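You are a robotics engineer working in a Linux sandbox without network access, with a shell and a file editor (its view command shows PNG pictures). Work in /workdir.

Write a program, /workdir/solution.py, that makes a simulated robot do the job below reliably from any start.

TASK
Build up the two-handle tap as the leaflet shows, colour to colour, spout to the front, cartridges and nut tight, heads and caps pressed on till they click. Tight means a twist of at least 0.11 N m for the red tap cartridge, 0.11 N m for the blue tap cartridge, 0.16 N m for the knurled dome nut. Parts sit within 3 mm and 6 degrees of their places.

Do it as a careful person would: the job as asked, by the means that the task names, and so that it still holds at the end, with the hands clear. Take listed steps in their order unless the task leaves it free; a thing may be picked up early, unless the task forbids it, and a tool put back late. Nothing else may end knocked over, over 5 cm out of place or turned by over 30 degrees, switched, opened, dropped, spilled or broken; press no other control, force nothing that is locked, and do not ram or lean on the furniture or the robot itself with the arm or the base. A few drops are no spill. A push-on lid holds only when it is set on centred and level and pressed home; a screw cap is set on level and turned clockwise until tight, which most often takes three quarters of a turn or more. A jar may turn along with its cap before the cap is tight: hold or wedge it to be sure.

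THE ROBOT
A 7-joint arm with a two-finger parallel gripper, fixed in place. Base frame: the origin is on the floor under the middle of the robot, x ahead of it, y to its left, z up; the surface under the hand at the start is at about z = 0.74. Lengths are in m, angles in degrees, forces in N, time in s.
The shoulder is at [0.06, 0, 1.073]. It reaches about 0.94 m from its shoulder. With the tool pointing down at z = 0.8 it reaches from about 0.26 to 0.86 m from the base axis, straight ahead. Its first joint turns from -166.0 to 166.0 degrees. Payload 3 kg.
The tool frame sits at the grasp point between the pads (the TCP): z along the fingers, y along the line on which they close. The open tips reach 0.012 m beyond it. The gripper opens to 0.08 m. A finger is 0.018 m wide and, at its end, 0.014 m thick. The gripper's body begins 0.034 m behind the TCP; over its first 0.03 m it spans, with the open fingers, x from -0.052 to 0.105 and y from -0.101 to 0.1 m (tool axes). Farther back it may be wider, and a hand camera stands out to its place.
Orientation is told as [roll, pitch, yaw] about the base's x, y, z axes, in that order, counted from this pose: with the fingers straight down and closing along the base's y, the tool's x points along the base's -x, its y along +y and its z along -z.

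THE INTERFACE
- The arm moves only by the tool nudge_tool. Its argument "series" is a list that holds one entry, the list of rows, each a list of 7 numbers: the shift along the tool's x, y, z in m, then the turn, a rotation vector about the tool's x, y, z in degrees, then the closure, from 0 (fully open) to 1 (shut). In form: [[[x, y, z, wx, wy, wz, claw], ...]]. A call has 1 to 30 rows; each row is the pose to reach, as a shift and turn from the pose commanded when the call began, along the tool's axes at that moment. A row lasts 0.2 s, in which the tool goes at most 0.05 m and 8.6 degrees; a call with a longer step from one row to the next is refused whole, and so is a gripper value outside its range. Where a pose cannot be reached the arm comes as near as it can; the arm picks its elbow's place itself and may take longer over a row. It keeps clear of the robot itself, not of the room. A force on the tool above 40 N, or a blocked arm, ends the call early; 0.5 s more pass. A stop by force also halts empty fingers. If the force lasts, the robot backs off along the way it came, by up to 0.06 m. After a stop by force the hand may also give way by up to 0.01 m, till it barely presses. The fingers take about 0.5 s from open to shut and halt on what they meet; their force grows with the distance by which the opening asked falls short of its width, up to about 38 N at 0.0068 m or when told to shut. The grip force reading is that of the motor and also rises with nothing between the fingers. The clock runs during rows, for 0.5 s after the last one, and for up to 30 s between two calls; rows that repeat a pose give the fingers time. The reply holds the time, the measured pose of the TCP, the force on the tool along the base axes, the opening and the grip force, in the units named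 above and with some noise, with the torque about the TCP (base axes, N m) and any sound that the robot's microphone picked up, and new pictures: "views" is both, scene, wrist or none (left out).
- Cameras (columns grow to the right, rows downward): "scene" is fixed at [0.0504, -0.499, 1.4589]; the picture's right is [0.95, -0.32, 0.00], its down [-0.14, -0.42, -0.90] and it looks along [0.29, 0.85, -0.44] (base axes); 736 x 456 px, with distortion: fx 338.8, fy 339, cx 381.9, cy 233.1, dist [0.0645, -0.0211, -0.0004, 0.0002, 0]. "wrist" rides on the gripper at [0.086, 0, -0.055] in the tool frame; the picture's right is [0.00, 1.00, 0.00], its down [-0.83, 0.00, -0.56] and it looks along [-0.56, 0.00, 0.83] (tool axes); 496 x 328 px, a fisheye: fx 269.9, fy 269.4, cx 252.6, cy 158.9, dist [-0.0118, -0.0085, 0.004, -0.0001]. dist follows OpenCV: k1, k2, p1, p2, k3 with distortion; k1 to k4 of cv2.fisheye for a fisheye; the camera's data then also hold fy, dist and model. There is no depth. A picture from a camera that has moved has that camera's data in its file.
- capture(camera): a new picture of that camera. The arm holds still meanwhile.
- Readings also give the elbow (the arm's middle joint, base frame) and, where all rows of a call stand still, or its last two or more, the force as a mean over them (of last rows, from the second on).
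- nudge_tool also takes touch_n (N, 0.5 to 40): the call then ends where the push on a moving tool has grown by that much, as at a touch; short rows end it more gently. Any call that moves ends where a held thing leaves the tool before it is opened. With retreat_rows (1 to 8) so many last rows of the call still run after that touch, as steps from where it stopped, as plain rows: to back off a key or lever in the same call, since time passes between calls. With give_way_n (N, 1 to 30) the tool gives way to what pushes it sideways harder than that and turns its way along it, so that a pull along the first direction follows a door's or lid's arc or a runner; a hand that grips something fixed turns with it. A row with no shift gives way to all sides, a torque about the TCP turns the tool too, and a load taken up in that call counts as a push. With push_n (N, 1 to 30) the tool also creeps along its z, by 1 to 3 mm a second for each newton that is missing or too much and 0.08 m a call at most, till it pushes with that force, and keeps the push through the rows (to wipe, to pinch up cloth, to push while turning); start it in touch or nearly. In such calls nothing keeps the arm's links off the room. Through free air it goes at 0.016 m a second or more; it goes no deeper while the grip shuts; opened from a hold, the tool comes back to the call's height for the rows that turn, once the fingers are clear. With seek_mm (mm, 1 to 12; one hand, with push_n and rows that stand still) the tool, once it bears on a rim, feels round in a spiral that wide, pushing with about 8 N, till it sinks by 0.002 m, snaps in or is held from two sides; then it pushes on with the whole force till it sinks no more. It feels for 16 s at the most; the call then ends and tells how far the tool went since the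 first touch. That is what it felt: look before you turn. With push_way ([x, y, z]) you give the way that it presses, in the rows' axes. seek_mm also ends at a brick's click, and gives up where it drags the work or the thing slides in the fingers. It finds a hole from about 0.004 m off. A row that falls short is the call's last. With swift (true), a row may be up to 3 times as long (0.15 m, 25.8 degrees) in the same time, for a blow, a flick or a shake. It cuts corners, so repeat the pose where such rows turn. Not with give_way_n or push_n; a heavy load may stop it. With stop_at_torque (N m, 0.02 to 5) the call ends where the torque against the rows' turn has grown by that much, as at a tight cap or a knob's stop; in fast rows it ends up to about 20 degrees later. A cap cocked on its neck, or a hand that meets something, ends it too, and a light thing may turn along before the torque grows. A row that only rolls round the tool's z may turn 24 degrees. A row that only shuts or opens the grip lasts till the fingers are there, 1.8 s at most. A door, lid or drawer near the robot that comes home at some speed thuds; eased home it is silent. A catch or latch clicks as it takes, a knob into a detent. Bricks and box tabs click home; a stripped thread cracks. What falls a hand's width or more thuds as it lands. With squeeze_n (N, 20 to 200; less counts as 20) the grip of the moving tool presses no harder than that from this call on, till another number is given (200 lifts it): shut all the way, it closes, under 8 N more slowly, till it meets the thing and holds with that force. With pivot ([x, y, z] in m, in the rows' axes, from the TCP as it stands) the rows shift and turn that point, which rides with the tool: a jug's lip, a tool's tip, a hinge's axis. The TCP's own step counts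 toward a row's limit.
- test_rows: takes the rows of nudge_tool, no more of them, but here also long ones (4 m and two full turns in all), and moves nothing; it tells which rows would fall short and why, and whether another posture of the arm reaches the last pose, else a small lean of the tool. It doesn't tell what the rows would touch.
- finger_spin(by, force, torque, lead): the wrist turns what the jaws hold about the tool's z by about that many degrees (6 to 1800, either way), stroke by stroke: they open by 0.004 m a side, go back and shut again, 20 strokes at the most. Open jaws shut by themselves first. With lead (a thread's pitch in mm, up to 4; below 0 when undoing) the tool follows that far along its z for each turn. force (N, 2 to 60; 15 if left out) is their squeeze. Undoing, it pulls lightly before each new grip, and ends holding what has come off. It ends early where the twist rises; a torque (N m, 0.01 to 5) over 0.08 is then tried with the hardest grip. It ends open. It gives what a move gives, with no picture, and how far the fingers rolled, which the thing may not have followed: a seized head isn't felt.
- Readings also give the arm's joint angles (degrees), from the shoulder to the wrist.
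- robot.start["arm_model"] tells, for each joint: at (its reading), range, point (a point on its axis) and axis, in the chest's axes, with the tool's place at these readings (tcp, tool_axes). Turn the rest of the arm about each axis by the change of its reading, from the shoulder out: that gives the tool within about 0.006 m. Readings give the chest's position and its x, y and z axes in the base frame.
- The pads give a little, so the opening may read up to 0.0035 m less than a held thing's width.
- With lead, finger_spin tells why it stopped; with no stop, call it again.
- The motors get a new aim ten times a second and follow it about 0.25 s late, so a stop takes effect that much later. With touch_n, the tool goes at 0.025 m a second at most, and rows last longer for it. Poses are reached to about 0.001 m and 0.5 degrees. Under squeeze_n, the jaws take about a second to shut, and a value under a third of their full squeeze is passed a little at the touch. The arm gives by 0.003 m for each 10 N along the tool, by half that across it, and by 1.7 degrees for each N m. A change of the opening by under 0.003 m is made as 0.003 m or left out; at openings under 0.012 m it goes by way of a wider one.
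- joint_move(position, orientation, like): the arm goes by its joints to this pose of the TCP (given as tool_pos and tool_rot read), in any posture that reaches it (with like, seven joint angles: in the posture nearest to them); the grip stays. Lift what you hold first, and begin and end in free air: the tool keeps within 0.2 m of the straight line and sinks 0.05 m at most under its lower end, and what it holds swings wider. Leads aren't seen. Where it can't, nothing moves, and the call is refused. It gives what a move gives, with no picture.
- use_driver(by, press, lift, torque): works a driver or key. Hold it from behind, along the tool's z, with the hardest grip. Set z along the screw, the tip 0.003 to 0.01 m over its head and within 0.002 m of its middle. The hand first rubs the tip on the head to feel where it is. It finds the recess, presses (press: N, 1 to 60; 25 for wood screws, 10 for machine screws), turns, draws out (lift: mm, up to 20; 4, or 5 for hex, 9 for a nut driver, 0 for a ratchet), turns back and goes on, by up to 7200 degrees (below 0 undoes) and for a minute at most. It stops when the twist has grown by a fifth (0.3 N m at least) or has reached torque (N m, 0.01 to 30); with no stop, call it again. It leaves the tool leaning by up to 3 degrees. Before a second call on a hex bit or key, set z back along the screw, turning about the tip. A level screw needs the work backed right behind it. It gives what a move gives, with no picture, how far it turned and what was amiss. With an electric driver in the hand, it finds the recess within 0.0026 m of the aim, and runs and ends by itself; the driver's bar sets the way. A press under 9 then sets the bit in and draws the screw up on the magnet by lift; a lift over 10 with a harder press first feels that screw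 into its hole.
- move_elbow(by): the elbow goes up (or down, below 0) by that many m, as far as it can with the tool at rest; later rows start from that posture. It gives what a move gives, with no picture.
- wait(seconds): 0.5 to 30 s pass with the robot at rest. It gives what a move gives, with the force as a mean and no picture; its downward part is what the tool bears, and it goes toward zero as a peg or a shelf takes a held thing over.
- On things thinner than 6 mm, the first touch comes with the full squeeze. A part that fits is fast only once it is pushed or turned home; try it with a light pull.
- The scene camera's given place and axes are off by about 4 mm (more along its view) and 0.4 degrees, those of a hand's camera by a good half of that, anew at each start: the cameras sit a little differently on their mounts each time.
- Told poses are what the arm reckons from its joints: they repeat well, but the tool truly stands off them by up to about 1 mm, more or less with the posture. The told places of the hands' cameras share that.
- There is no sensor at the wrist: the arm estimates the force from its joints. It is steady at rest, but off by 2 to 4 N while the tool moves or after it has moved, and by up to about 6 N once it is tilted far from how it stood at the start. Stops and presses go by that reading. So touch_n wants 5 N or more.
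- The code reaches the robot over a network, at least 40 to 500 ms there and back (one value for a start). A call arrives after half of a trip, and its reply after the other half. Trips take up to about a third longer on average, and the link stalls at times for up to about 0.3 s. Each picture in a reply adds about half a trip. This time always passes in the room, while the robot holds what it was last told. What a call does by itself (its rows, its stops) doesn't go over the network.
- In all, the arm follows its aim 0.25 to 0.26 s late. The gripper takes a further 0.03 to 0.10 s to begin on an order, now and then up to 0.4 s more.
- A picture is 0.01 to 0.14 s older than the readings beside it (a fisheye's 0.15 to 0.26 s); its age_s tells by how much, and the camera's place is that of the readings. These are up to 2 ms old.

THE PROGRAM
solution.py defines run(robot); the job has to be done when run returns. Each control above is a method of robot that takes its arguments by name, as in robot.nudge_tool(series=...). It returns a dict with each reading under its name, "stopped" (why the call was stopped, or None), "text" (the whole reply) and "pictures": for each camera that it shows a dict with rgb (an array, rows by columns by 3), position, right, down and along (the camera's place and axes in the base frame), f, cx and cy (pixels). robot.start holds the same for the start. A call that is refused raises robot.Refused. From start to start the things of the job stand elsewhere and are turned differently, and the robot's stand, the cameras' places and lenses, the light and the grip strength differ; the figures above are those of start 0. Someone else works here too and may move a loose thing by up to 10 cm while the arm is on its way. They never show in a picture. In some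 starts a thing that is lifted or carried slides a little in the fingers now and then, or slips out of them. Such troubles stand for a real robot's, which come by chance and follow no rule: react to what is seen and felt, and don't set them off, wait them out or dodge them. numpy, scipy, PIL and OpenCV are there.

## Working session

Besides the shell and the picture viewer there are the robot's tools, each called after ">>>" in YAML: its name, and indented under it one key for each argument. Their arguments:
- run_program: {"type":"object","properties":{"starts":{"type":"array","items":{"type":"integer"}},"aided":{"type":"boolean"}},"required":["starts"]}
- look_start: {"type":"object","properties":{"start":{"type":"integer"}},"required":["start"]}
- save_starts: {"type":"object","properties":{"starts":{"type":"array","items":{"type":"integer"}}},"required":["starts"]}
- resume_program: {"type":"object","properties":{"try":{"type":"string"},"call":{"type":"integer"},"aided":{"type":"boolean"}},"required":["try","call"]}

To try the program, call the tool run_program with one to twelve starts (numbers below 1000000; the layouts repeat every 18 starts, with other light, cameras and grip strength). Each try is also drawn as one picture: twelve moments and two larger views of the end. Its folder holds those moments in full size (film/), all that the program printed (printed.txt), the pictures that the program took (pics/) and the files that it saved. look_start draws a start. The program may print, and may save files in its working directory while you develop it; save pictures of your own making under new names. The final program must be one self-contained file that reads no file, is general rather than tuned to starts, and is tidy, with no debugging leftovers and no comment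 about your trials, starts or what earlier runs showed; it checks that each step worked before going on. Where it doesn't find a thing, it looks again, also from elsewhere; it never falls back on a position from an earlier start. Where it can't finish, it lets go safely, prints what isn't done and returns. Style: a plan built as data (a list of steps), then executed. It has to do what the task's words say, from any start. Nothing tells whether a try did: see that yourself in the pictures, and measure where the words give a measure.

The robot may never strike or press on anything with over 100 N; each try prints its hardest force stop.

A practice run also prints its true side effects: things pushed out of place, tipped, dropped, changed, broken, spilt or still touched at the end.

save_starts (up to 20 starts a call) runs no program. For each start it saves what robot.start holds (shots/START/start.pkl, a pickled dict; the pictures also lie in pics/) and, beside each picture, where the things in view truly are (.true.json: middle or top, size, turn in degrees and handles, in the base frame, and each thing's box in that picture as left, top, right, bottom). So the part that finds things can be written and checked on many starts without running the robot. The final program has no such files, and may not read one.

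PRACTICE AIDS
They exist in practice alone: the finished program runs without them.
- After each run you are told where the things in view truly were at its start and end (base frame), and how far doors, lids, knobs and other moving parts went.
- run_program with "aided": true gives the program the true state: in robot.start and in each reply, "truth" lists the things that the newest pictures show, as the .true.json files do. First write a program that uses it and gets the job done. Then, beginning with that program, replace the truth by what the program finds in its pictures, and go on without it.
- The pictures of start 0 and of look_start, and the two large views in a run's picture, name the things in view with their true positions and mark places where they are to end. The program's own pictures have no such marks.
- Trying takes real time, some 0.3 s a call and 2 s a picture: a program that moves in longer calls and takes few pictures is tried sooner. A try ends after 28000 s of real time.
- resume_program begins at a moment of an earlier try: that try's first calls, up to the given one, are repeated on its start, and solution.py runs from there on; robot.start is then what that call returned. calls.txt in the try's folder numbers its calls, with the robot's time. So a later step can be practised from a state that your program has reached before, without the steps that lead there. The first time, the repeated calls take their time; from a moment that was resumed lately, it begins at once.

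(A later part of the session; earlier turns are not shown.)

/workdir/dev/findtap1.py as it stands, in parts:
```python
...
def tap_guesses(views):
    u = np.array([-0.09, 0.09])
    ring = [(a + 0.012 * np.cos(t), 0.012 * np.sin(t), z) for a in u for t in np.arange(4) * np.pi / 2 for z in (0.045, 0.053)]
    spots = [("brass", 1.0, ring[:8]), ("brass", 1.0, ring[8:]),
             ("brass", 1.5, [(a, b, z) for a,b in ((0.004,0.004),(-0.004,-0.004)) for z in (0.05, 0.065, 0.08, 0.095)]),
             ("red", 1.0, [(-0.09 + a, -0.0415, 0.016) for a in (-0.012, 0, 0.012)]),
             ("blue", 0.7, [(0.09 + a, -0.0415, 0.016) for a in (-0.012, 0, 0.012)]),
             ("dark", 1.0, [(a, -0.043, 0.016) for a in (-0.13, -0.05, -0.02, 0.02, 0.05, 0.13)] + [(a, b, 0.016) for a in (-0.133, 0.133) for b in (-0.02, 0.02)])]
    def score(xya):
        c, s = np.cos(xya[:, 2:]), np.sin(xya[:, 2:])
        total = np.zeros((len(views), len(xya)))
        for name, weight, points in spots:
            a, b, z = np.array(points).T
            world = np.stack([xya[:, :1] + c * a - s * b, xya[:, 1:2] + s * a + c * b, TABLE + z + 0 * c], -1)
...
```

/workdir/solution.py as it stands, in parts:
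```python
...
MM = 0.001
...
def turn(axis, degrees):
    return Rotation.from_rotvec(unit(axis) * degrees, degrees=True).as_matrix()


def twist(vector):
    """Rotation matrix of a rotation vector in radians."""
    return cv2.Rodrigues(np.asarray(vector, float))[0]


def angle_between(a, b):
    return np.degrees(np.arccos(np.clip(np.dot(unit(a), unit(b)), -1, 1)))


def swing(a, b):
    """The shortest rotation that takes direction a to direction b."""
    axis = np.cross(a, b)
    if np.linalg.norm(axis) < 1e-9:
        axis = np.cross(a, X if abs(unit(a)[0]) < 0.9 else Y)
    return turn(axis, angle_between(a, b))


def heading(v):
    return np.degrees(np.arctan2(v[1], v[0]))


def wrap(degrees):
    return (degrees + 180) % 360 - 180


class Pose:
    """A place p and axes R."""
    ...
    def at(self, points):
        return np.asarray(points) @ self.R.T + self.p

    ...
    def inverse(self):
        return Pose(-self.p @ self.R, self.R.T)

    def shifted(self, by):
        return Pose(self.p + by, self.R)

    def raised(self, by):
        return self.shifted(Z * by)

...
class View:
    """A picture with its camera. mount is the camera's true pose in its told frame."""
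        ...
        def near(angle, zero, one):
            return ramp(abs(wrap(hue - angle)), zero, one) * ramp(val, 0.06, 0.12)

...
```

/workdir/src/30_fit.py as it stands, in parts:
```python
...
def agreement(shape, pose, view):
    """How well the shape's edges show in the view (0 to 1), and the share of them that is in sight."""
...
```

View /workdir/dev/m.png

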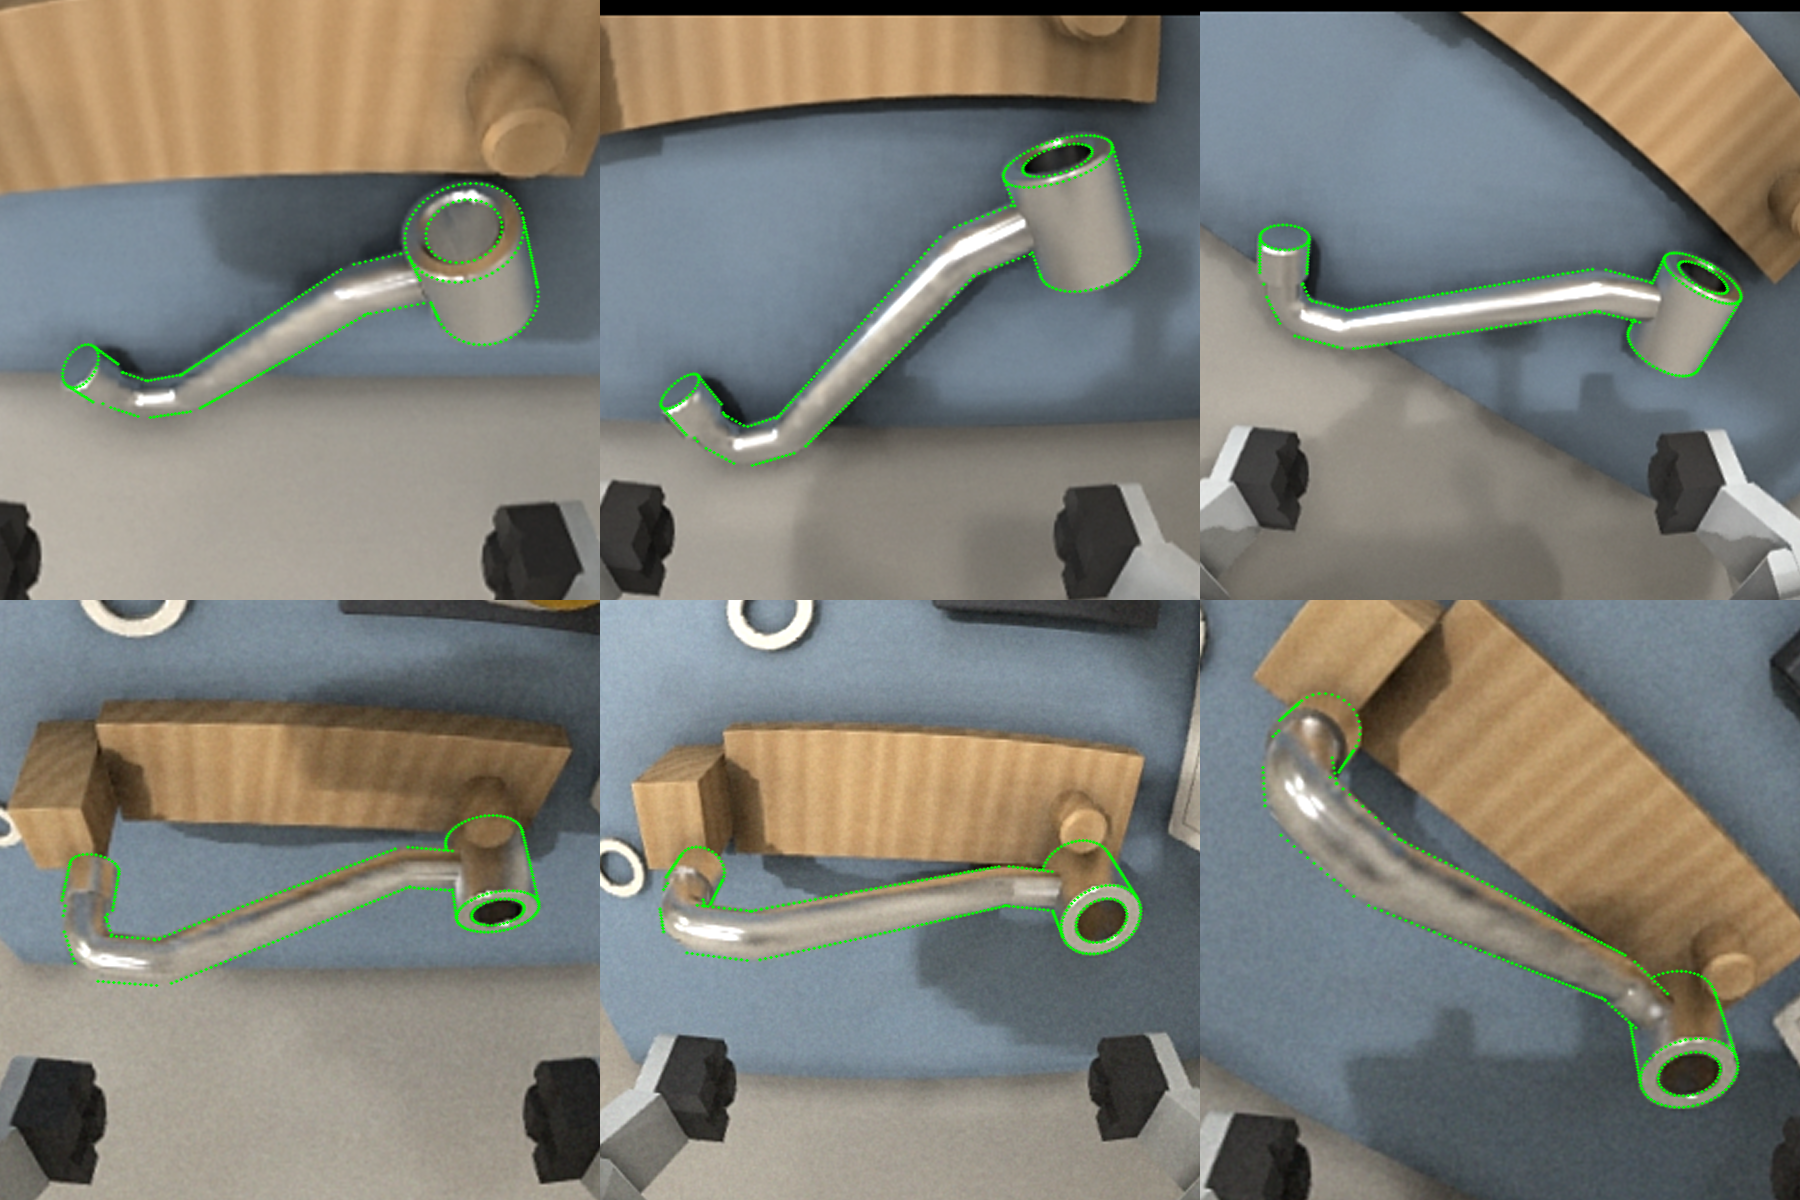

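```bash
cd /workdir; python dev/t3.py
```

```text
[0.35046259 0.62537174 0.73956816]
red tap cartridge [ 0.67  0.75 -0.8 ] [[0.58, 1.0], [0.61, 1.0], [0.69, 1.0]] [[-0.0, 0.39], [0.04, -0.02], [-0.03, -0.09]]
valve shroud [-0.02  0.92 -0.62] [[0.42, 1.0], [0.54, 1.0], [0.4, 0.71]] [[0.39, 0.11], [-0.06, -0.0], [-0.31, -0.08]]
red tap head [ 0.76  0.37 -0.67] [[0.52, 1.0], [0.56, 1.0], [0.56, 1.0]] [[0.14, -0.15], [-0.01, -0.02], [-0.22, 0.11]]
red index cap [ 0.43  0.31 -0.86] [[0.67, 1.0], [0.68, 1.0], [0.68, 1.0]] [[0.12, 0.12], [-0.1, 0.06], [0.05, -0.06]]
knurled dome nut [ 0.59  0.6  -0.54] [[0.25, 1.0], [0.19, 1.0], [0.38, 1.0]] [[0.07, 0.08], [-0.13, 0.02], [0.19, -0.15]]
glide ring [ 0.53  0.72 -1.  ] [[0.61, 1.0], [0.7, 1.0], [0.8, 1.0]] [[0.18, 0.42], [-0.15, -0.06], [0.03, -0.01]]
base ring [ 0.41  0.98 -0.99] [[0.61, 1.0], [0.6, 0.72], [0.62, 0.56]] [[0.05, -0.19], [0.18, 0.11], [-0.23, 0.07]]
```

View /workdir/dev/m.png

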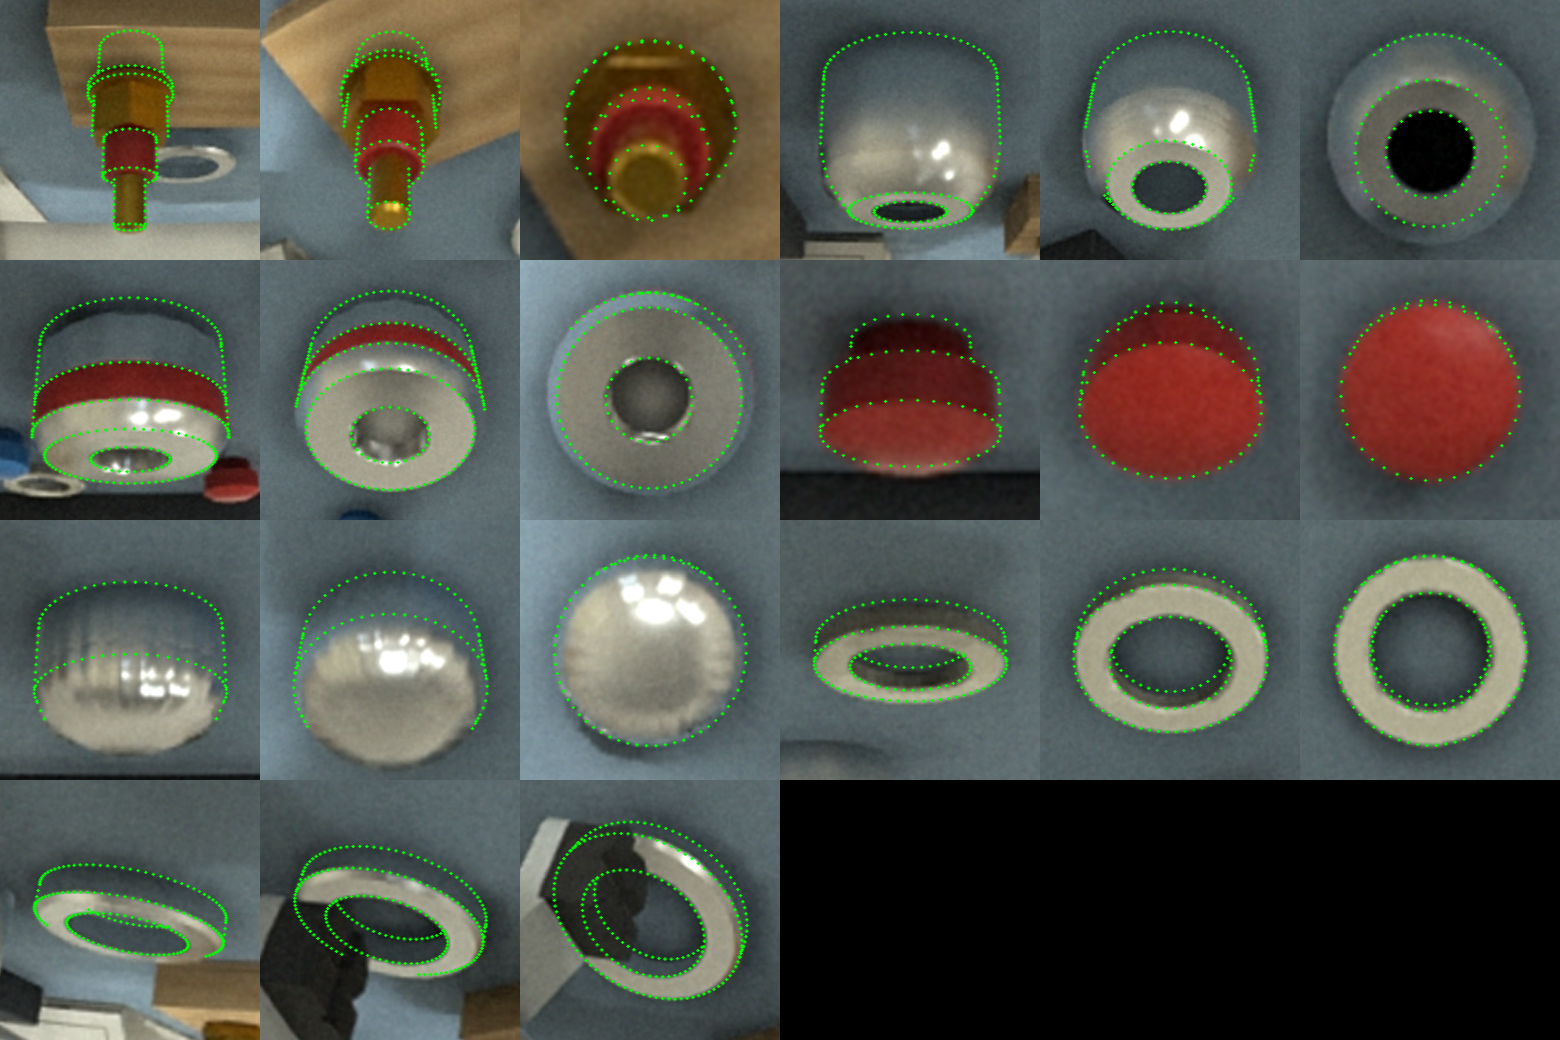

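```bash
cd /workdir; cat > src/40_arm.py <<'EOF'


# ---------------------------------------------------------------- the arm

DOWN = np.diag([-1.0, 1.0, -1.0])
SHOULDER = np.array([0.06, 0.0, 1.073])
OPEN = 0.08


def hand(yaw, pitch=0.0, roll=0.0):
    """Tool axes. The camera looks along the heading yaw; a pitch below 0 lifts its look."""
    return Rotation.from_euler("xyz", [roll, pitch, yaw], degrees=True).as_matrix() @ DOWN


def rotation_vector(R):
    return Rotation.from_matrix(R).as_rotvec()


def lean_and_spin(tool):
    """The tool's axes as a lean from straight down and a yaw, within the range of the last joint."""
    lean = swing(-Z, tool.axis)
    middle = heading(tool.p - SHOULDER) + 45
    return rotation_vector(lean), middle + wrap(heading(lean.T @ tool.R[:, 1]) - 90 - middle)


def between(a, b, step, spin):
    """Poses from a (left out) to b, at most step and spin apart."""
    (lean_a, yaw_a), (lean_b, yaw_b) = lean_and_spin(a), lean_and_spin(b)
    degrees = np.hypot(np.degrees(np.linalg.norm(lean_b - lean_a)), yaw_b - yaw_a) * (1 + 0.2 * np.linalg.norm(lean_a + lean_b))
    count = int(max(1, np.ceil(np.linalg.norm(b.p - a.p) / step), np.ceil(degrees / spin)))
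    return [Pose(a.p + (b.p - a.p) * t, twist(lean_a + (lean_b - lean_a) * t) @ hand(yaw_a + (yaw_b - yaw_a) * t))
            for t in np.arange(1, count + 1) / count]


class Arm:
    """The robot's controls, in terms of poses in the base frame."""

    def __init__(self, robot):
        self.robot, self.claw, self.mount = robot, 0.0, Pose()
        self.read(robot.start)

    def read(self, reply):
        roll, pitch, yaw = reply["tool_rot"]
        self.tool = Pose(reply["tool_pos"], hand(yaw, pitch, roll))
        self.width, self.force = reply["gripper_width"], np.array(reply["wrist_force"])
        self.stopped, self.text = reply["stopped"], reply["text"]
        self.reply = reply

    def rows(self, poses):
        steps = [self.tool.inverse() @ pose for pose in poses]
        return [[*s.p.tolist(), *np.degrees(rotation_vector(s.R)).tolist(), self.claw] for s in steps]

    def follow(self, poses, **options):
        """Runs through the poses, a row each; false where a call was stopped."""
        for i in range(0, len(poses), 30):
            self.read(self.robot.nudge_tool(series=[self.rows(poses[i:i + 30])], **options))
            if self.stopped:
                return False
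        return True

    def move(self, *poses, step=0.04, spin=8.0, **options):
        """Goes in straight lines through the poses."""
        way = []
        for a, b in zip((self.tool,) + poses, poses):
            way += way[-1:] + between(a, b, step, spin)
        return self.follow(way, **options)

    def settle(self, pose, within=0.25 * MM):
        """Takes out what a move has left between the tool and the pose."""
        for _ in range(3):
            if np.linalg.norm(self.tool.p - pose.p) < within and angle_between(self.tool.axis, pose.axis) < 0.3:
                break
            self.follow([pose, pose])

    def grip(self, width, **options):
        self.claw = float(np.clip(1 - width / OPEN, 0, 1))
        self.follow([self.tool], **options)

    def pause(self, seconds=0.5):
        self.read(self.robot.wait(seconds=seconds))

    def look(self):
        self.pause()
        return View(self.robot.capture(camera="wrist")["pictures"]["wrist"], self.tool, self.width, self.mount)
EOF
cat > dev/x0.py <<'EOF'

import pickle
LOG=[]
CAM = np.array([0.086, 0, -0.055])
def cam_pose(target, yaw, pitch, dist):
    R = hand(yaw, pitch)
    return Pose(np.asarray(target) - R @ np.array([-0.5625, 0, 0.8268]) * dist - R @ CAM, R)
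def say(a,tag):
    extra=[l for l in a.text.split('\n') if l.split(':')[0] not in ('time','tool_pos','tool_rot','wrist_force','wrist_torque','gripper_width','gripper_force','joint angles','elbow','chest position','chest axes',"joints allow a turn about the tool's z of",'truth')]
    r=a.reply
    print(f"[{tag}] t{r['time']} p{r['tool_pos']} r{r['tool_rot']} F{r['wrist_force']} T{r['wrist_torque']} w{r['gripper_width']} g{r['gripper_force']}",' | '.join(extra)[:600])
def snap(a,name):
    a.pause(); rep=a.robot.capture(camera='wrist'); LOG.append((name,{**a.reply,**rep}))
    for t in rep.get('truth',[]): 
        if np.linalg.norm(np.array(t['centre'])-a.tool.p)<0.06: print('     truth',t['name'],t['centre'],'tilt',t['tilt'],'yaw',t['yaw'],t['foot_top_z'])
    a.truth=rep.get('truth',[])
    return View(rep['pictures']['wrist'],a.tool,a.width,a.mount)
def savelog(): pickle.dump(LOG,open('log.pkl','wb'))
def calibrate(a):
    tap0 = tap_guesses([View(p) for p in a.robot.start['pictures'].values()])[0][1]
    ty = heading(tap0.R[:,1])
    a.move(Pose(tap0.at([0,-0.15,0.3]), hand(ty)))
    c=tap0.at([0,0,0.05]); V=[]
    for yaw,pitch,d in ((0,0,.3),(-60,0,.22),(0,15,.2),(45,0,.2),(30,-20,.22),(-30,-20,.22),(0,0,.2)):
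        a.move(cam_pose(c,ty+yaw,pitch,d)); V.append(snap(a,'tap'))
    mount_of=lambda x: Pose(x[4:7],twist(x[7:10]))
    tap_of=lambda x: Pose(tap0.p+x[:3],twist([0,0,x[3]])@tap0.R)
    place=lambda x,v: v.pose@(v.told@mount_of(x)).inverse()@tap_of(x)
    x=fit(TAP,V,place,[.005,.005,.002,.02,.003,.003,.004,.005,.005,.005],(10,7,5,3,2,1.5,1.5,1.5))
    a.mount=mount_of(x); tap=tap_of(x)
    print('tap',tap.p.round(5).tolist(),heading(tap.R[:,0]),'mount',x[4:].round(5).tolist())
    LOG.append(('cal',(tap.p,tap.R,a.mount.p,a.mount.R)))
    return tap
def preset(a,p,h,m):
    a.mount=Pose(m[:3],twist(m[3:])); return Pose(p,turn(Z,h))
EOF
cat > dev/e1.py <<'EOF'
def pick(a,tap,name,shape,near,yaw,gz,opening,z0=0.0,squeeze=200):
    p=Pose([near[0],near[1],tap.p[2]+z0])
    a.move(Pose([*a.tool.p[:2],0.89],a.tool.R),Pose([*p.p[:2],0.89],hand(yaw)))
    a.grip(0.08)
    a.move(cam_pose(p.at([0,0,0.01]),yaw,0,0.19)); v=snap(a,name)
    c=min((t['centre'] for t in a.truth if t['name']==name),key=lambda c:np.linalg.norm(c-p.p)); 
    if np.linalg.norm(c[:2]-p.p[:2])>0.004:
        print('moved',c); return pick(a,tap,name,shape,c,yaw,gz,opening,z0,squeeze)
    p=p.shifted(fit(shape,[v],lambda x,v:p.shifted(x),[.003,.003,1e-5],(5,3,2,1.5)))
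    g=Pose(p.at([0,0,gz]),hand(yaw))
    a.move(g.raised(0.06)); a.grip(opening); a.move(g.raised(0.01)); a.settle(g.raised(0.01)); a.move(g,step=0.004); say(a,'at grasp'); a.settle(g); say(a,'settled')
    a.grip(0,squeeze_n=squeeze); say(a,'gripped')
    held=a.tool.inverse()@p
    a.move(g.raised(0.07),step=0.02); say(a,'lifted')
    v=snap(a,name+' held')
    h=a.tool@held
    x=fit(shape,[v],lambda x,v:h.shifted(a.tool.R@x),[.002,.002,.0005],(3,2,1.5)); print('  in hand',held.p.round(4),(x*1e3).round(2),agreement(shape,h.shifted(a.tool.R@x),v))
    return held
def over(a,held,place,yaw,h):
    R=hand(yaw); g=Pose(place-R@held.p,R)
    a.move(Pose([*a.tool.p[:2],0.9],a.tool.R),Pose([*g.p[:2],0.9],R))
    a.move(g.raised(h)); a.settle(g.raised(h)); say(a,'over')
    return g
def run(robot):
    a=Arm(robot); T={}
    for t in robot.start['truth']: T.setdefault(t['name'],[]).append(np.array(t['centre']))
    tap=calibrate(a); ty=heading(tap.R[:,1])
    try:
        # table touch
        p=tap.at([0.03,-0.08,0.03]); 
        for i,(u,dy) in enumerate(((-0.09,-45),(0.09,45))):
            held=pick(a,tap,'base ring',BASE_RING,T['base ring'][i],ty,0.0135,0.065)
            g=over(a,held,tap.at([u,0,0.044]),ty+dy,0.022); snap(a,'ring over')
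            a.move(g.raised(-0.003),step=0.004,touch_n=6); say(a,'down'); print('   rel',((a.tool.p-g.p)*1e3).round(1))
            a.pause(); say(a,'pause'); snap(a,'ring down')
            a.grip(0.06); say(a,'open'); a.move(g.raised(0.05)); snap(a,'ring placed')
        held=pick(a,tap,'blue tap cartridge',CARTRIDGE,T['blue tap cartridge'][0],ty,0.031,0.04,0.003)
        g=over(a,held,tap.at([0.09,0,0.0453]),ty+45,0.02); snap(a,'cart over')
        a.move(g.raised(-0.003),step=0.004,touch_n=6); say(a,'down'); print('   rel',((a.tool.p-g.p)*1e3).round(1))
        a.pause(); say(a,'pause'); snap(a,'cart down')
        for k in range(4):
            a.read(robot.finger_spin(by=360,force=15,lead=1.5,torque=0.15)); say(a,'spin'); print('   rel',((a.tool.p-g.p)*1e3).round(1)); snap(a,'spun')
    finally:
        savelog()
EOF
cat > dev/mk.sh <<'EOF'
#!/bin/bash
# usage: mk.sh upto extra files...
cd /workdir; up=$1; shift
: > solution.py
for f in src/*.py; do b=$(basename $f); if [[ ! "${b:0:2}" > "$up" ]]; then cat $f >> solution.py; fi; done
for f in "$@"; do echo >> solution.py; cat $f >> solution.py; done
python -c "import ast;ast.parse(open('solution.py').read())" && wc -l solution.py
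EOF
chmod +x dev/mk.sh; sed -i 's/-0.0415, 0.016/-0.037, 0.018/g; s/(0.045, 0.053)/(0.049, 0.057)/; s/(0.05, 0.065, 0.08, 0.095)/(0.054, 0.069, 0.084, 0.099)/; s/, 0.016) for/, 0.018) for/g' dev/findtap1.py; dev/mk.sh 40 dev/findtap1.py dev/x0.py dev/e1.py
python - <<'EOF'
import json
for s in (1,3,4,9,8):
    t=json.load(open(f'/workdir/shots/{s}/pics/000_scene.true.json'))['things']
    print(s,[ (x['name'],x['centre'][:2]) for x in t if x['name'] in('base ring','blue tap cartridge','red tap cartridge')], len(t))
EOF
```

```text
616 solution.py
1 [('base ring', [0.228, 0.499]), ('base ring', [0.05, 0.739]), ('red tap cartridge', [0.192, 0.617]), ('blue tap cartridge', [0.132, 0.621])] 16
3 [('base ring', [0.379, 0.54]), ('base ring', [0.213, 0.597]), ('red tap cartridge', [0.39, 0.641]), ('blue tap cartridge', [0.349, 0.685])] 14
4 [('base ring', [0.471, 0.382]), ('base ring', [0.091, 0.417]), ('red tap cartridge', [0.148, 0.517]), ('blue tap cartridge', [0.089, 0.527])] 16
9 [('base ring', [0.115, 0.661]), ('base ring', [0.075, 0.508]), ('red tap cartridge', [0.215, 0.571]), ('blue tap cartridge', [0.155, 0.569])] 14
8 [('base ring', [0.079, 0.733]), ('base ring', [0.027, 0.535]), ('red tap cartridge', [0.104, 0.64]), ('blue tap cartridge', [0.044, 0.64])] 16
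```

>>> run_program:
  starts: [9]
  aided: true

```text
start 9: the program ran to its end; ended at 264 s after 132 calls; force stops 3, the hardest at 63 N; side effects: none; picture: runs/008_start9/film.png
truly, at the start (base frame, m): base ring middle [0.115, 0.661, 0.744], turned 121.0 degrees; valve shroud middle [0.104, 0.4, 0.756], turned -104.0 degrees; base ring middle [0.075, 0.508, 0.744], turned -149.0 degrees; valve shroud middle [0.192, 0.478, 0.756], turned -11.0 degrees; glide ring middle [0.414, 0.439, 0.742], turned 171.0 degrees; glide ring middle [0.516, 0.404, 0.742], turned 10.0 degrees; swivel spout middle [0.666, 0.502, 0.794], turned -10.0 degrees; red tap cartridge middle [0.215, 0.571, 0.77], turned 2.0 degrees; red tap head middle [0.356, 0.363, 0.754], turned 15.0 degrees; red index cap middle [0.298, 0.468, 0.747], turned 130.0 degrees; blue tap cartridge middle [0.155, 0.569, 0.77], turned 2.0 degrees; blue tap head middle [0.279, 0.392, 0.754], turned 11.0 degrees; blue index cap middle [0.352, 0.458, 0.747], turned -14.0 degrees; knurled dome nut middle [0.48, 0.464, 0.752], turned -96.0 degrees
truly, at the end (base frame, m): base ring middle [0.31, 0.575, 0.788], turned 77.0 degrees; valve shroud middle [0.104, 0.4, 0.756], turned -104.0 degrees; base ring middle [0.075, 0.508, 0.744], turned -149.0 degrees; valve shroud middle [0.192, 0.478, 0.756], turned -11.0 degrees; glide ring middle [0.414, 0.439, 0.742], turned 171.0 degrees; glide ring middle [0.516, 0.404, 0.742], turned 10.0 degrees; swivel spout middle [0.666, 0.502, 0.794], turned -10.0 degrees; red tap cartridge middle [0.215, 0.571, 0.77], turned 2.0 degrees; red tap head middle [0.356, 0.363, 0.754], turned 15.0 degrees; red index cap middle [0.298, 0.468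, 0.747], turned 130.0 degrees; blue tap cartridge middle [0.49, 0.575, 0.813], turned 50.0 degrees; blue tap head middle [0.279, 0.392, 0.754], turned 11.0 degrees; blue index cap middle [0.352, 0.458, 0.747], turned -14.0 degrees; knurled dome nut middle [0.48, 0.464, 0.752], turned -96.0 degrees; tap leaflet middle [0.394, 0.742, 0.873], turned -2.0 degrees; spout rest middle [0.666, 0.506, 0.763], turned -10.0 degrees
4, -0.7, 0.7] T[0.1, -0.16, 0.01] w0.0183 g29.5 stops so far: 3, the hardest at 63 N
     truth blue tap cartridge [0.155, 0.569, 0.84] tilt 0 yaw 1.0 [0.812, 0.867]
  in hand [-0.     -0.0005  0.0311] [-1.12  0.01  0.45] (0.5325931310653687, 0.6153846153846154)
[over] t158.2 p[0.4907, 0.5732, 0.8349] r[0.2, 0.3, 135.0] F[-3.2, -1.0, -0.9] T[0.16, -0.46, 0.1] w0.0183 g29.6 stops so far: 3, the hardest at 63 N
     truth blue tap cartridge [0.49, 0.574, 0.832] tilt 0 yaw 46.0 [0.805, 0.86]
[down] t162.1 p[0.491, 0.5738, 0.8212] r[-0.1, 0.2, 134.6] F[0.3, 3.0, -0.1] T[0.16, -0.41, -0.08] w0.0183 g30.2 stops so far: 3, the hardest at 63 N | stopped in row 6: the force on the tool changed by as much as was asked; the commanded pose now lies on the row's line, as far along as the tool got
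   rel [0.3 0.7 5.8]
[pause] t163.4 p[0.491, 0.5738, 0.8212] r[-0.1, 0.2, 134.7] F[0.2, 2.8, 0.0] T[0.17, -0.41, -0.07] w0.0183 g30.2 mean force: [0.24, 2.8, 0.01] | stops so far: 3, the hardest at 63 N
     truth blue tap cartridge [0.49, 0.575, 0.818] tilt 0 yaw 46.0 [0.791, 0.846]
[spin] t184.1 p[0.4905, 0.5748, 0.8201] r[-0.2, -0.1, -45.2] F[-0.6, 0.7, 0.8] T[0.05, -0.15, -0.05] w0.0296 g0.1 mean force: [-0.6, 0.96, 0.81] | stops so far: 3, the hardest at 63 N | fingers rolled: 360.0 | strokes: 3
   rel [-0.2  1.7  4.7]
     truth blue tap cartridge [0.49, 0.575, 0.816] tilt 0 yaw 45.0 [0.789, 0.844]
[spin] t212.3 p[0.4909, 0.5741, 0.8181] r[0.0, 0.1, -45.2] F[-1.1, 1.3, 2.0] T[-0.05, -0.17, 0.0] w0.0296 g0.2 mean force: [-1.07, 1.26, 2.03] | stops so far: 3, the hardest at 63 N | fingers rolled: 360.0 | strokes: 3
   rel [0.2 1.  2.7]
     truth blue tap cartridge [0.49, 0.575, 0.815] tilt 0 yaw 45.0 [0.787, 0.842]
[spin] t248.6 p[0.4905, 0.5742, 0.8167] r[0.3, 0.3, 23.6] F[-0.9, 1.2, 1.4] T[0.06, -0.31, 0.08] w0.0296 g0.0 mean force: [-1.01, 1.24, 1.35] | stops so far: 3, the hardest at 63 N | fingers rolled: 317.0 | strokes: 4 | stopped: the twist at the wrist rose to the torque asked for
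   rel [-0.2  1.1  1.3]
     truth blue tap cartridge [0.49, 0.575, 0.813] tilt 0 yaw 53.0 [0.786, 0.84]
[spin] t262.0 p[0.4903, 0.5742, 0.8166] r[0.2, 0.3, 20.1] F[-0.1, 0.5, 2.4] T[-0.04, -0.22, 0.02] w0.0296 g0.1 mean force: [-0.02, 0.49, 2.41] | stops so far: 3, the hardest at 63 N | fingers rolled: 2.0 | strokes: 2 | stopped: the twist at the wrist rose to the torque asked for
   rel [-0.4  1.1  1.2]
     truth blue tap cartridge [0.49, 0.575, 0.813] tilt 0 yaw 50.0 [0.786, 0.84]
```

```bash
cd /workdir; cat runs/008_start9/printed.txt | cut -c1-330
```

```text
tap [0.40109, 0.57382, 0.73905] -0.2304784277576647 mount [-0.00101, -0.00083, -0.00432, -0.00447, 0.00071, 0.00539]
[at grasp] t48.2 p[0.1165, 0.6606, 0.7531] r[-0.3, 0.0, 89.7] F[-0.3, -0.3, 2.0] T[0.02, -0.26, 0.02] w0.0651 g0.0 
[settled] t52.0 p[0.1166, 0.6604, 0.7532] r[-0.3, 0.0, 89.7] F[-0.7, -0.4, 2.5] T[0.17, -0.12, 0.04] w0.0651 g0.1 
[gripped] t53.7 p[0.1167, 0.6605, 0.7535] r[-0.4, 0.0, 89.7] F[-0.6, -0.4, 2.6] T[0.16, -0.13, 0.04] w0.0488 g29.9 mean force: [-0.63, -0.45, 2.63]
[lifted] t55.5 p[0.1167, 0.6603, 0.822] r[0.0, 0.2, 90.2] F[-1.3, -0.3, 2.1] T[0.1, -0.26, -0.14] w0.0488 g29.9 
     truth base ring [0.116, 0.661, 0.812] tilt 1 yaw 122.0 [0.808, 0.817]
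  in hand [-0.      0.0003  0.0144] [ 0.33 -0.91 -0.84] (0.4691796898841858, 0.8130841121495327)
[over] t65.6 p[0.3109, 0.5745, 0.8193] r[0.1, -0.1, 44.9] F[-0.4, -0.6, 0.3] T[0.09, -0.14, -0.12] w0.0488 g30.4 
     truth base ring [0.311, 0.575, 0.81] tilt 1 yaw 76.0 [0.805, 0.814]
[down] t69.9 p[0.3111, 0.5742, 0.7978] r[0.1, -0.1, 44.8] F[-0.8, -0.3, 1.0] T[0.01, -0.13, -0.07] w0.0488 g30.6 stopped in row 7: the force on the tool changed by as much as was asked; the commanded pose now lies on the row's line, as far along as the tool got
   rel [-0.1  0.2  0.3]
[pause] t71.3 p[0.3111, 0.5743, 0.7978] r[0.1, -0.1, 44.8] F[0.0, -0.2, 0.9] T[0.01, -0.13, -0.07] w0.0488 g30.3 mean force: [-0.24, -0.28, 0.9]
     truth base ring [0.31, 0.575, 0.789] tilt 1 yaw 77.0 [0.784, 0.793]
[open] t74.5 p[0.3118, 0.5733, 0.7981] r[0.1, -0.1, 44.8] F[-0.3, -0.4, 1.9] T[0.03, -0.07, -0.09] w0.0601 g0.2 mean force: [-0.23, -0.32, 1.64]
     truth base ring [0.31, 0.575, 0.788] tilt 0 yaw 77.0 [0.784, 0.792]
[at grasp] t94.5 p[0.0753, 0.5095, 0.7654] r[1.9, -1.3, 90.1] F[-0.1, -0.7, 1.9] T[0.19, -0.17, -0.1] w0.0647 g0.0 stops so far: 2, the hardest at 63 N | stopped in row 3: the force on the tool passed its limit at 44 N (the readings are from after the stop); the commanded pose is now the measured one
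[settled] t98.2 p[0.0761, 0.5114, 0.7655] r[1.6, -1.1, 89.9] F[-4.3, 0.4, 28.4] T[0.36, 1.27, 0.02] w0.0647 g0.0 stops so far: 3, the hardest at 63 N
[gripped] t99.7 p[0.0762, 0.5112, 0.7657] r[1.4, -1.1, 89.7] F[-1.8, 0.3, 29.1] T[0.42, 1.4, 0.02] w0.0 g21.3 mean force: [-2.2, 0.32, 29.06] | stops so far: 3, the hardest at 63 N
[lifted] t101.1 p[0.0757, 0.5039, 0.8091] r[-2.3, 1.3, 89.4] F[-1.1, 0.5, 1.6] T[-0.01, -0.35, -0.1] w0.0 g21.1 stops so far: 3, the hardest at 63 N
  in hand [ 0.0041 -0.0006  0.0266] [-0.52 -0.71 -0.03] (0.07399038970470428, 0.6620370370370371)
[over] t112.1 p[0.4878, 0.5765, 0.8315] r[-0.2, 0.4, 134.6] F[-1.2, -0.4, 0.9] T[0.12, -0.23, 0.01] w0.0 g20.9 stops so far: 3, the hardest at 63 N
[down] t116.5 p[0.4874, 0.5755, 0.812] r[-0.1, -0.1, 134.6] F[-1.4, -0.7, 2.4] T[0.13, -0.21, -0.04] w0.0 g21.1 stops so far: 3, the hardest at 63 N | stopped in row 7: the force on the tool changed by as much as was asked; the commanded pose now lies on the row's line, as far along as the tool got
   rel [-0.4 -0.5  2.4]
[pause] t117.8 p[0.4874, 0.5756, 0.8121] r[-0.1, -0.1, 134.6] F[-1.2, -0.6, 2.2] T[0.12, -0.21, -0.04] w0.0 g21.2 mean force: [-1.23, -0.67, 2.21] | stops so far: 3, the hardest at 63 N
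[open] t121.3 p[0.4874, 0.5756, 0.812] r[-0.1, -0.1, 134.6] F[-1.2, -0.5, 2.1] T[0.1, -0.21, -0.05] w0.0597 g0.0 mean force: [-1.23, -0.54, 2.1] | stops so far: 3, the hardest at 63 N
[at grasp] t141.1 p[0.1571, 0.5688, 0.7724] r[0.0, 0.0, 89.9] F[-0.8, 1.1, 1.7] T[0.01, -0.07, -0.03] w0.0398 g0.0 stops so far: 3, the hardest at 63 N
[settled] t145.0 p[0.156, 0.5681, 0.7726] r[0.0, 0.0, 89.9] F[-1.2, 0.7, 2.0] T[-0.03, -0.17, -0.07] w0.0398 g0.1 stops so far: 3, the hardest at 63 N
[gripped] t146.4 p[0.1557, 0.5684, 0.7731] r[0.0, 0.0, 89.9] F[-2.1, 0.6, 2.3] T[-0.04, -0.25, -0.14] w0.0183 g30.4 mean force: [-1.68, 0.62, 2.12] | stops so far: 3, the hardest at 63 N
[lifted] t148.1 p[0.156, 0.5683, 0.8426] r[0.0, -0.1, 89.4] F[-0.4, -0.7, 0.7] T[0.1, -0.16, 0.01] w0.0183 g29.5 stops so far: 3, the hardest at 63 N
     truth blue tap cartridge [0.155, 0.569, 0.84] tilt 0 yaw 1.0 [0.812, 0.867]
  in hand [-0.     -0.0005  0.0311] [-1.12  0.01  0.45] (0.5325931310653687, 0.6153846153846154)
[over] t158.2 p[0.4907, 0.5732, 0.8349] r[0.2, 0.3, 135.0] F[-3.2, -1.0, -0.9] T[0.16, -0.46, 0.1] w0.0183 g29.6 stops so far: 3, the hardest at 63 N
     truth blue tap cartridge [0.49, 0.574, 0.832] tilt 0 yaw 46.0 [0.805, 0.86]
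[down] t162.1 p[0.491, 0.5738, 0.8212] r[-0.1, 0.2, 134.6] F[0.3, 3.0, -0.1] T[0.16, -0.41, -0.08] w0.0183 g30.2 stops so far: 3, the hardest at 63 N | stopped in row 6: the force on the tool changed by as much as was asked; the commanded pose now lies on the row's line, as far along as the tool got
   rel [0.3 0.7 5.8]
[pause] t163.4 p[0.491, 0.5738, 0.8212] r[-0.1, 0.2, 134.7] F[0.2, 2.8, 0.0] T[0.17, -0.41, -0.07] w0.0183 g30.2 mean force: [0.24, 2.8, 0.01] | stops so far: 3, the hardest at 63 N
     truth blue tap cartridge [0.49, 0.575, 0.818] tilt 0 yaw 46.0 [0.791, 0.846]
[spin] t184.1 p[0.4905, 0.5748, 0.8201] r[-0.2, -0.1, -45.2] F[-0.6, 0.7, 0.8] T[0.05, -0.15, -0.05] w0.0296 g0.1 mean force: [-0.6, 0.96, 0.81] | stops so far: 3, the hardest at 63 N | fingers rolled: 360.0 | strokes: 3
   rel [-0.2  1.7  4.7]
     truth blue tap cartridge [0.49, 0.575, 0.816] tilt 0 yaw 45.0 [0.789, 0.844]
[spin] t212.3 p[0.4909, 0.5741, 0.8181] r[0.0, 0.1, -45.2] F[-1.1, 1.3, 2.0] T[-0.05, -0.17, 0.0] w0.0296 g0.2 mean force: [-1.07, 1.26, 2.03] | stops so far: 3, the hardest at 63 N | fingers rolled: 360.0 | strokes: 3
   rel [0.2 1.  2.7]
     truth blue tap cartridge [0.49, 0.575, 0.815] tilt 0 yaw 45.0 [0.787, 0.842]
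[spin] t248.6 p[0.4905, 0.5742, 0.8167] r[0.3, 0.3, 23.6] F[-0.9, 1.2, 1.4] T[0.06, -0.31, 0.08] w0.0296 g0.0 mean force: [-1.01, 1.24, 1.35] | stops so far: 3, the hardest at 63 N | fingers rolled: 317.0 | strokes: 4 | stopped: the twist at the wrist rose to the torque asked for
   rel [-0.2  1.1  1.3]
     truth blue tap cartridge [0.49, 0.575, 0.813] tilt 0 yaw 53.0 [0.786, 0.84]
[spin] t262.0 p[0.4903, 0.5742, 0.8166] r[0.2, 0.3, 20.1] F[-0.1, 0.5, 2.4] T[-0.04, -0.22, 0.02] w0.0296 g0.1 mean force: [-0.02, 0.49, 2.41] | stops so far: 3, the hardest at 63 N | fingers rolled: 2.0 | strokes: 2 | stopped: the twist at the wrist rose to the torque asked for
   rel [-0.4  1.1  1.2]
     truth blue tap cartridge [0.49, 0.575, 0.813] tilt 0 yaw 50.0 [0.786, 0.84]
```

View /workdir/runs/008_start9/film.png

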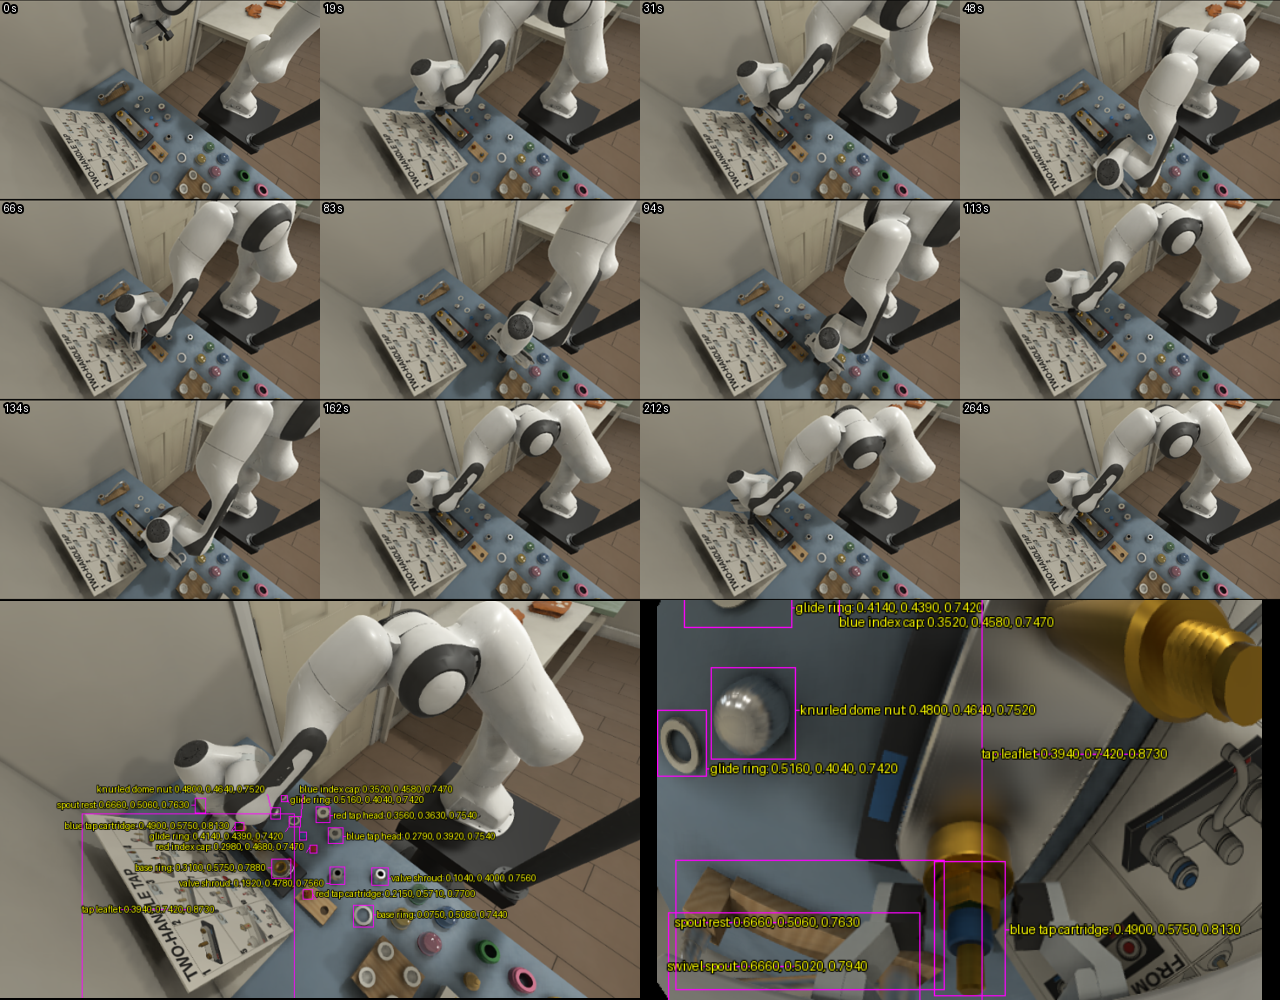

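```bash
cd /workdir; cat > dev/e2.py <<'EOF'
def run(robot):
    a=Arm(robot)
    R=hand(90)
    aim=a.tool
    def go(poses,tag,**kw):
        nonlocal aim
        steps=[aim.inverse()@p for p in poses]
        rows=[[*s.p.tolist(), *np.degrees(rotation_vector(s.R)).tolist(), 0.0] for s in steps]
        a.read(robot.nudge_tool(series=[rows],**kw)); aim=poses[-1]; rep(tag)
    def rep(tag):
        print(f"{tag:22s} t{a.reply['time']:6.1f} err",((a.tool.p-aim.p)*1e3).round(1),np.degrees(rotation_vector(a.tool.R@aim.R.T)).round(1),'F',a.force, a.stopped or '')
    P=Pose([0.45,0.45,0.88],R)
    go(between(aim,P,0.04,8),'big')
    a.pause(); rep('wait .5'); a.pause(2); rep('wait 2')
    go([P]*5,'repeat')
    for ax,n in ((X,'x'),(Y,'y'),(Z,'z')):
        for k in range(1,7): go([P.shifted(ax*0.0003*k)],f'{n}+{0.3*k:.1f}')
        for k in range(5,-4,-1): go([P.shifted(ax*0.0003*k)],f'{n} back {0.3*k:.1f}')
        go([P],'home')
    for d in ([0.02,0,0],[0,0.02,0],[-0.02,0,0],[0,-0.02,0],[0,0,0.02],[0,0,-0.02]):
        go([P.shifted(d)],'out'); go([P],f'in from {d}')
    for k in range(1,8): go([P.raised(-0.003*k)],f'down {3*k}')
    go([P],'home')
    go([P.raised(-0.002*k) for k in range(1,11)],'down slow')
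    go([P],'home')
    go([P.raised(-0.002*k) for k in range(1,11)],'down touch',touch_n=6)
    go([P],'home')
    for d in ([0.02,0,0],[0,0.02,0],[-0.02,0,0],[0,-0.02,0]):
        go([P.shifted(d)],'out'); go([P.shifted(0.003*0.75**k*np.array([np.cos(k*2.1),np.sin(k*2.1),0])) for k in range(10)]+[P],f'dither from {d}')
EOF
dev/mk.sh 40 dev/e2.py
```

```text
530 solution.py
```

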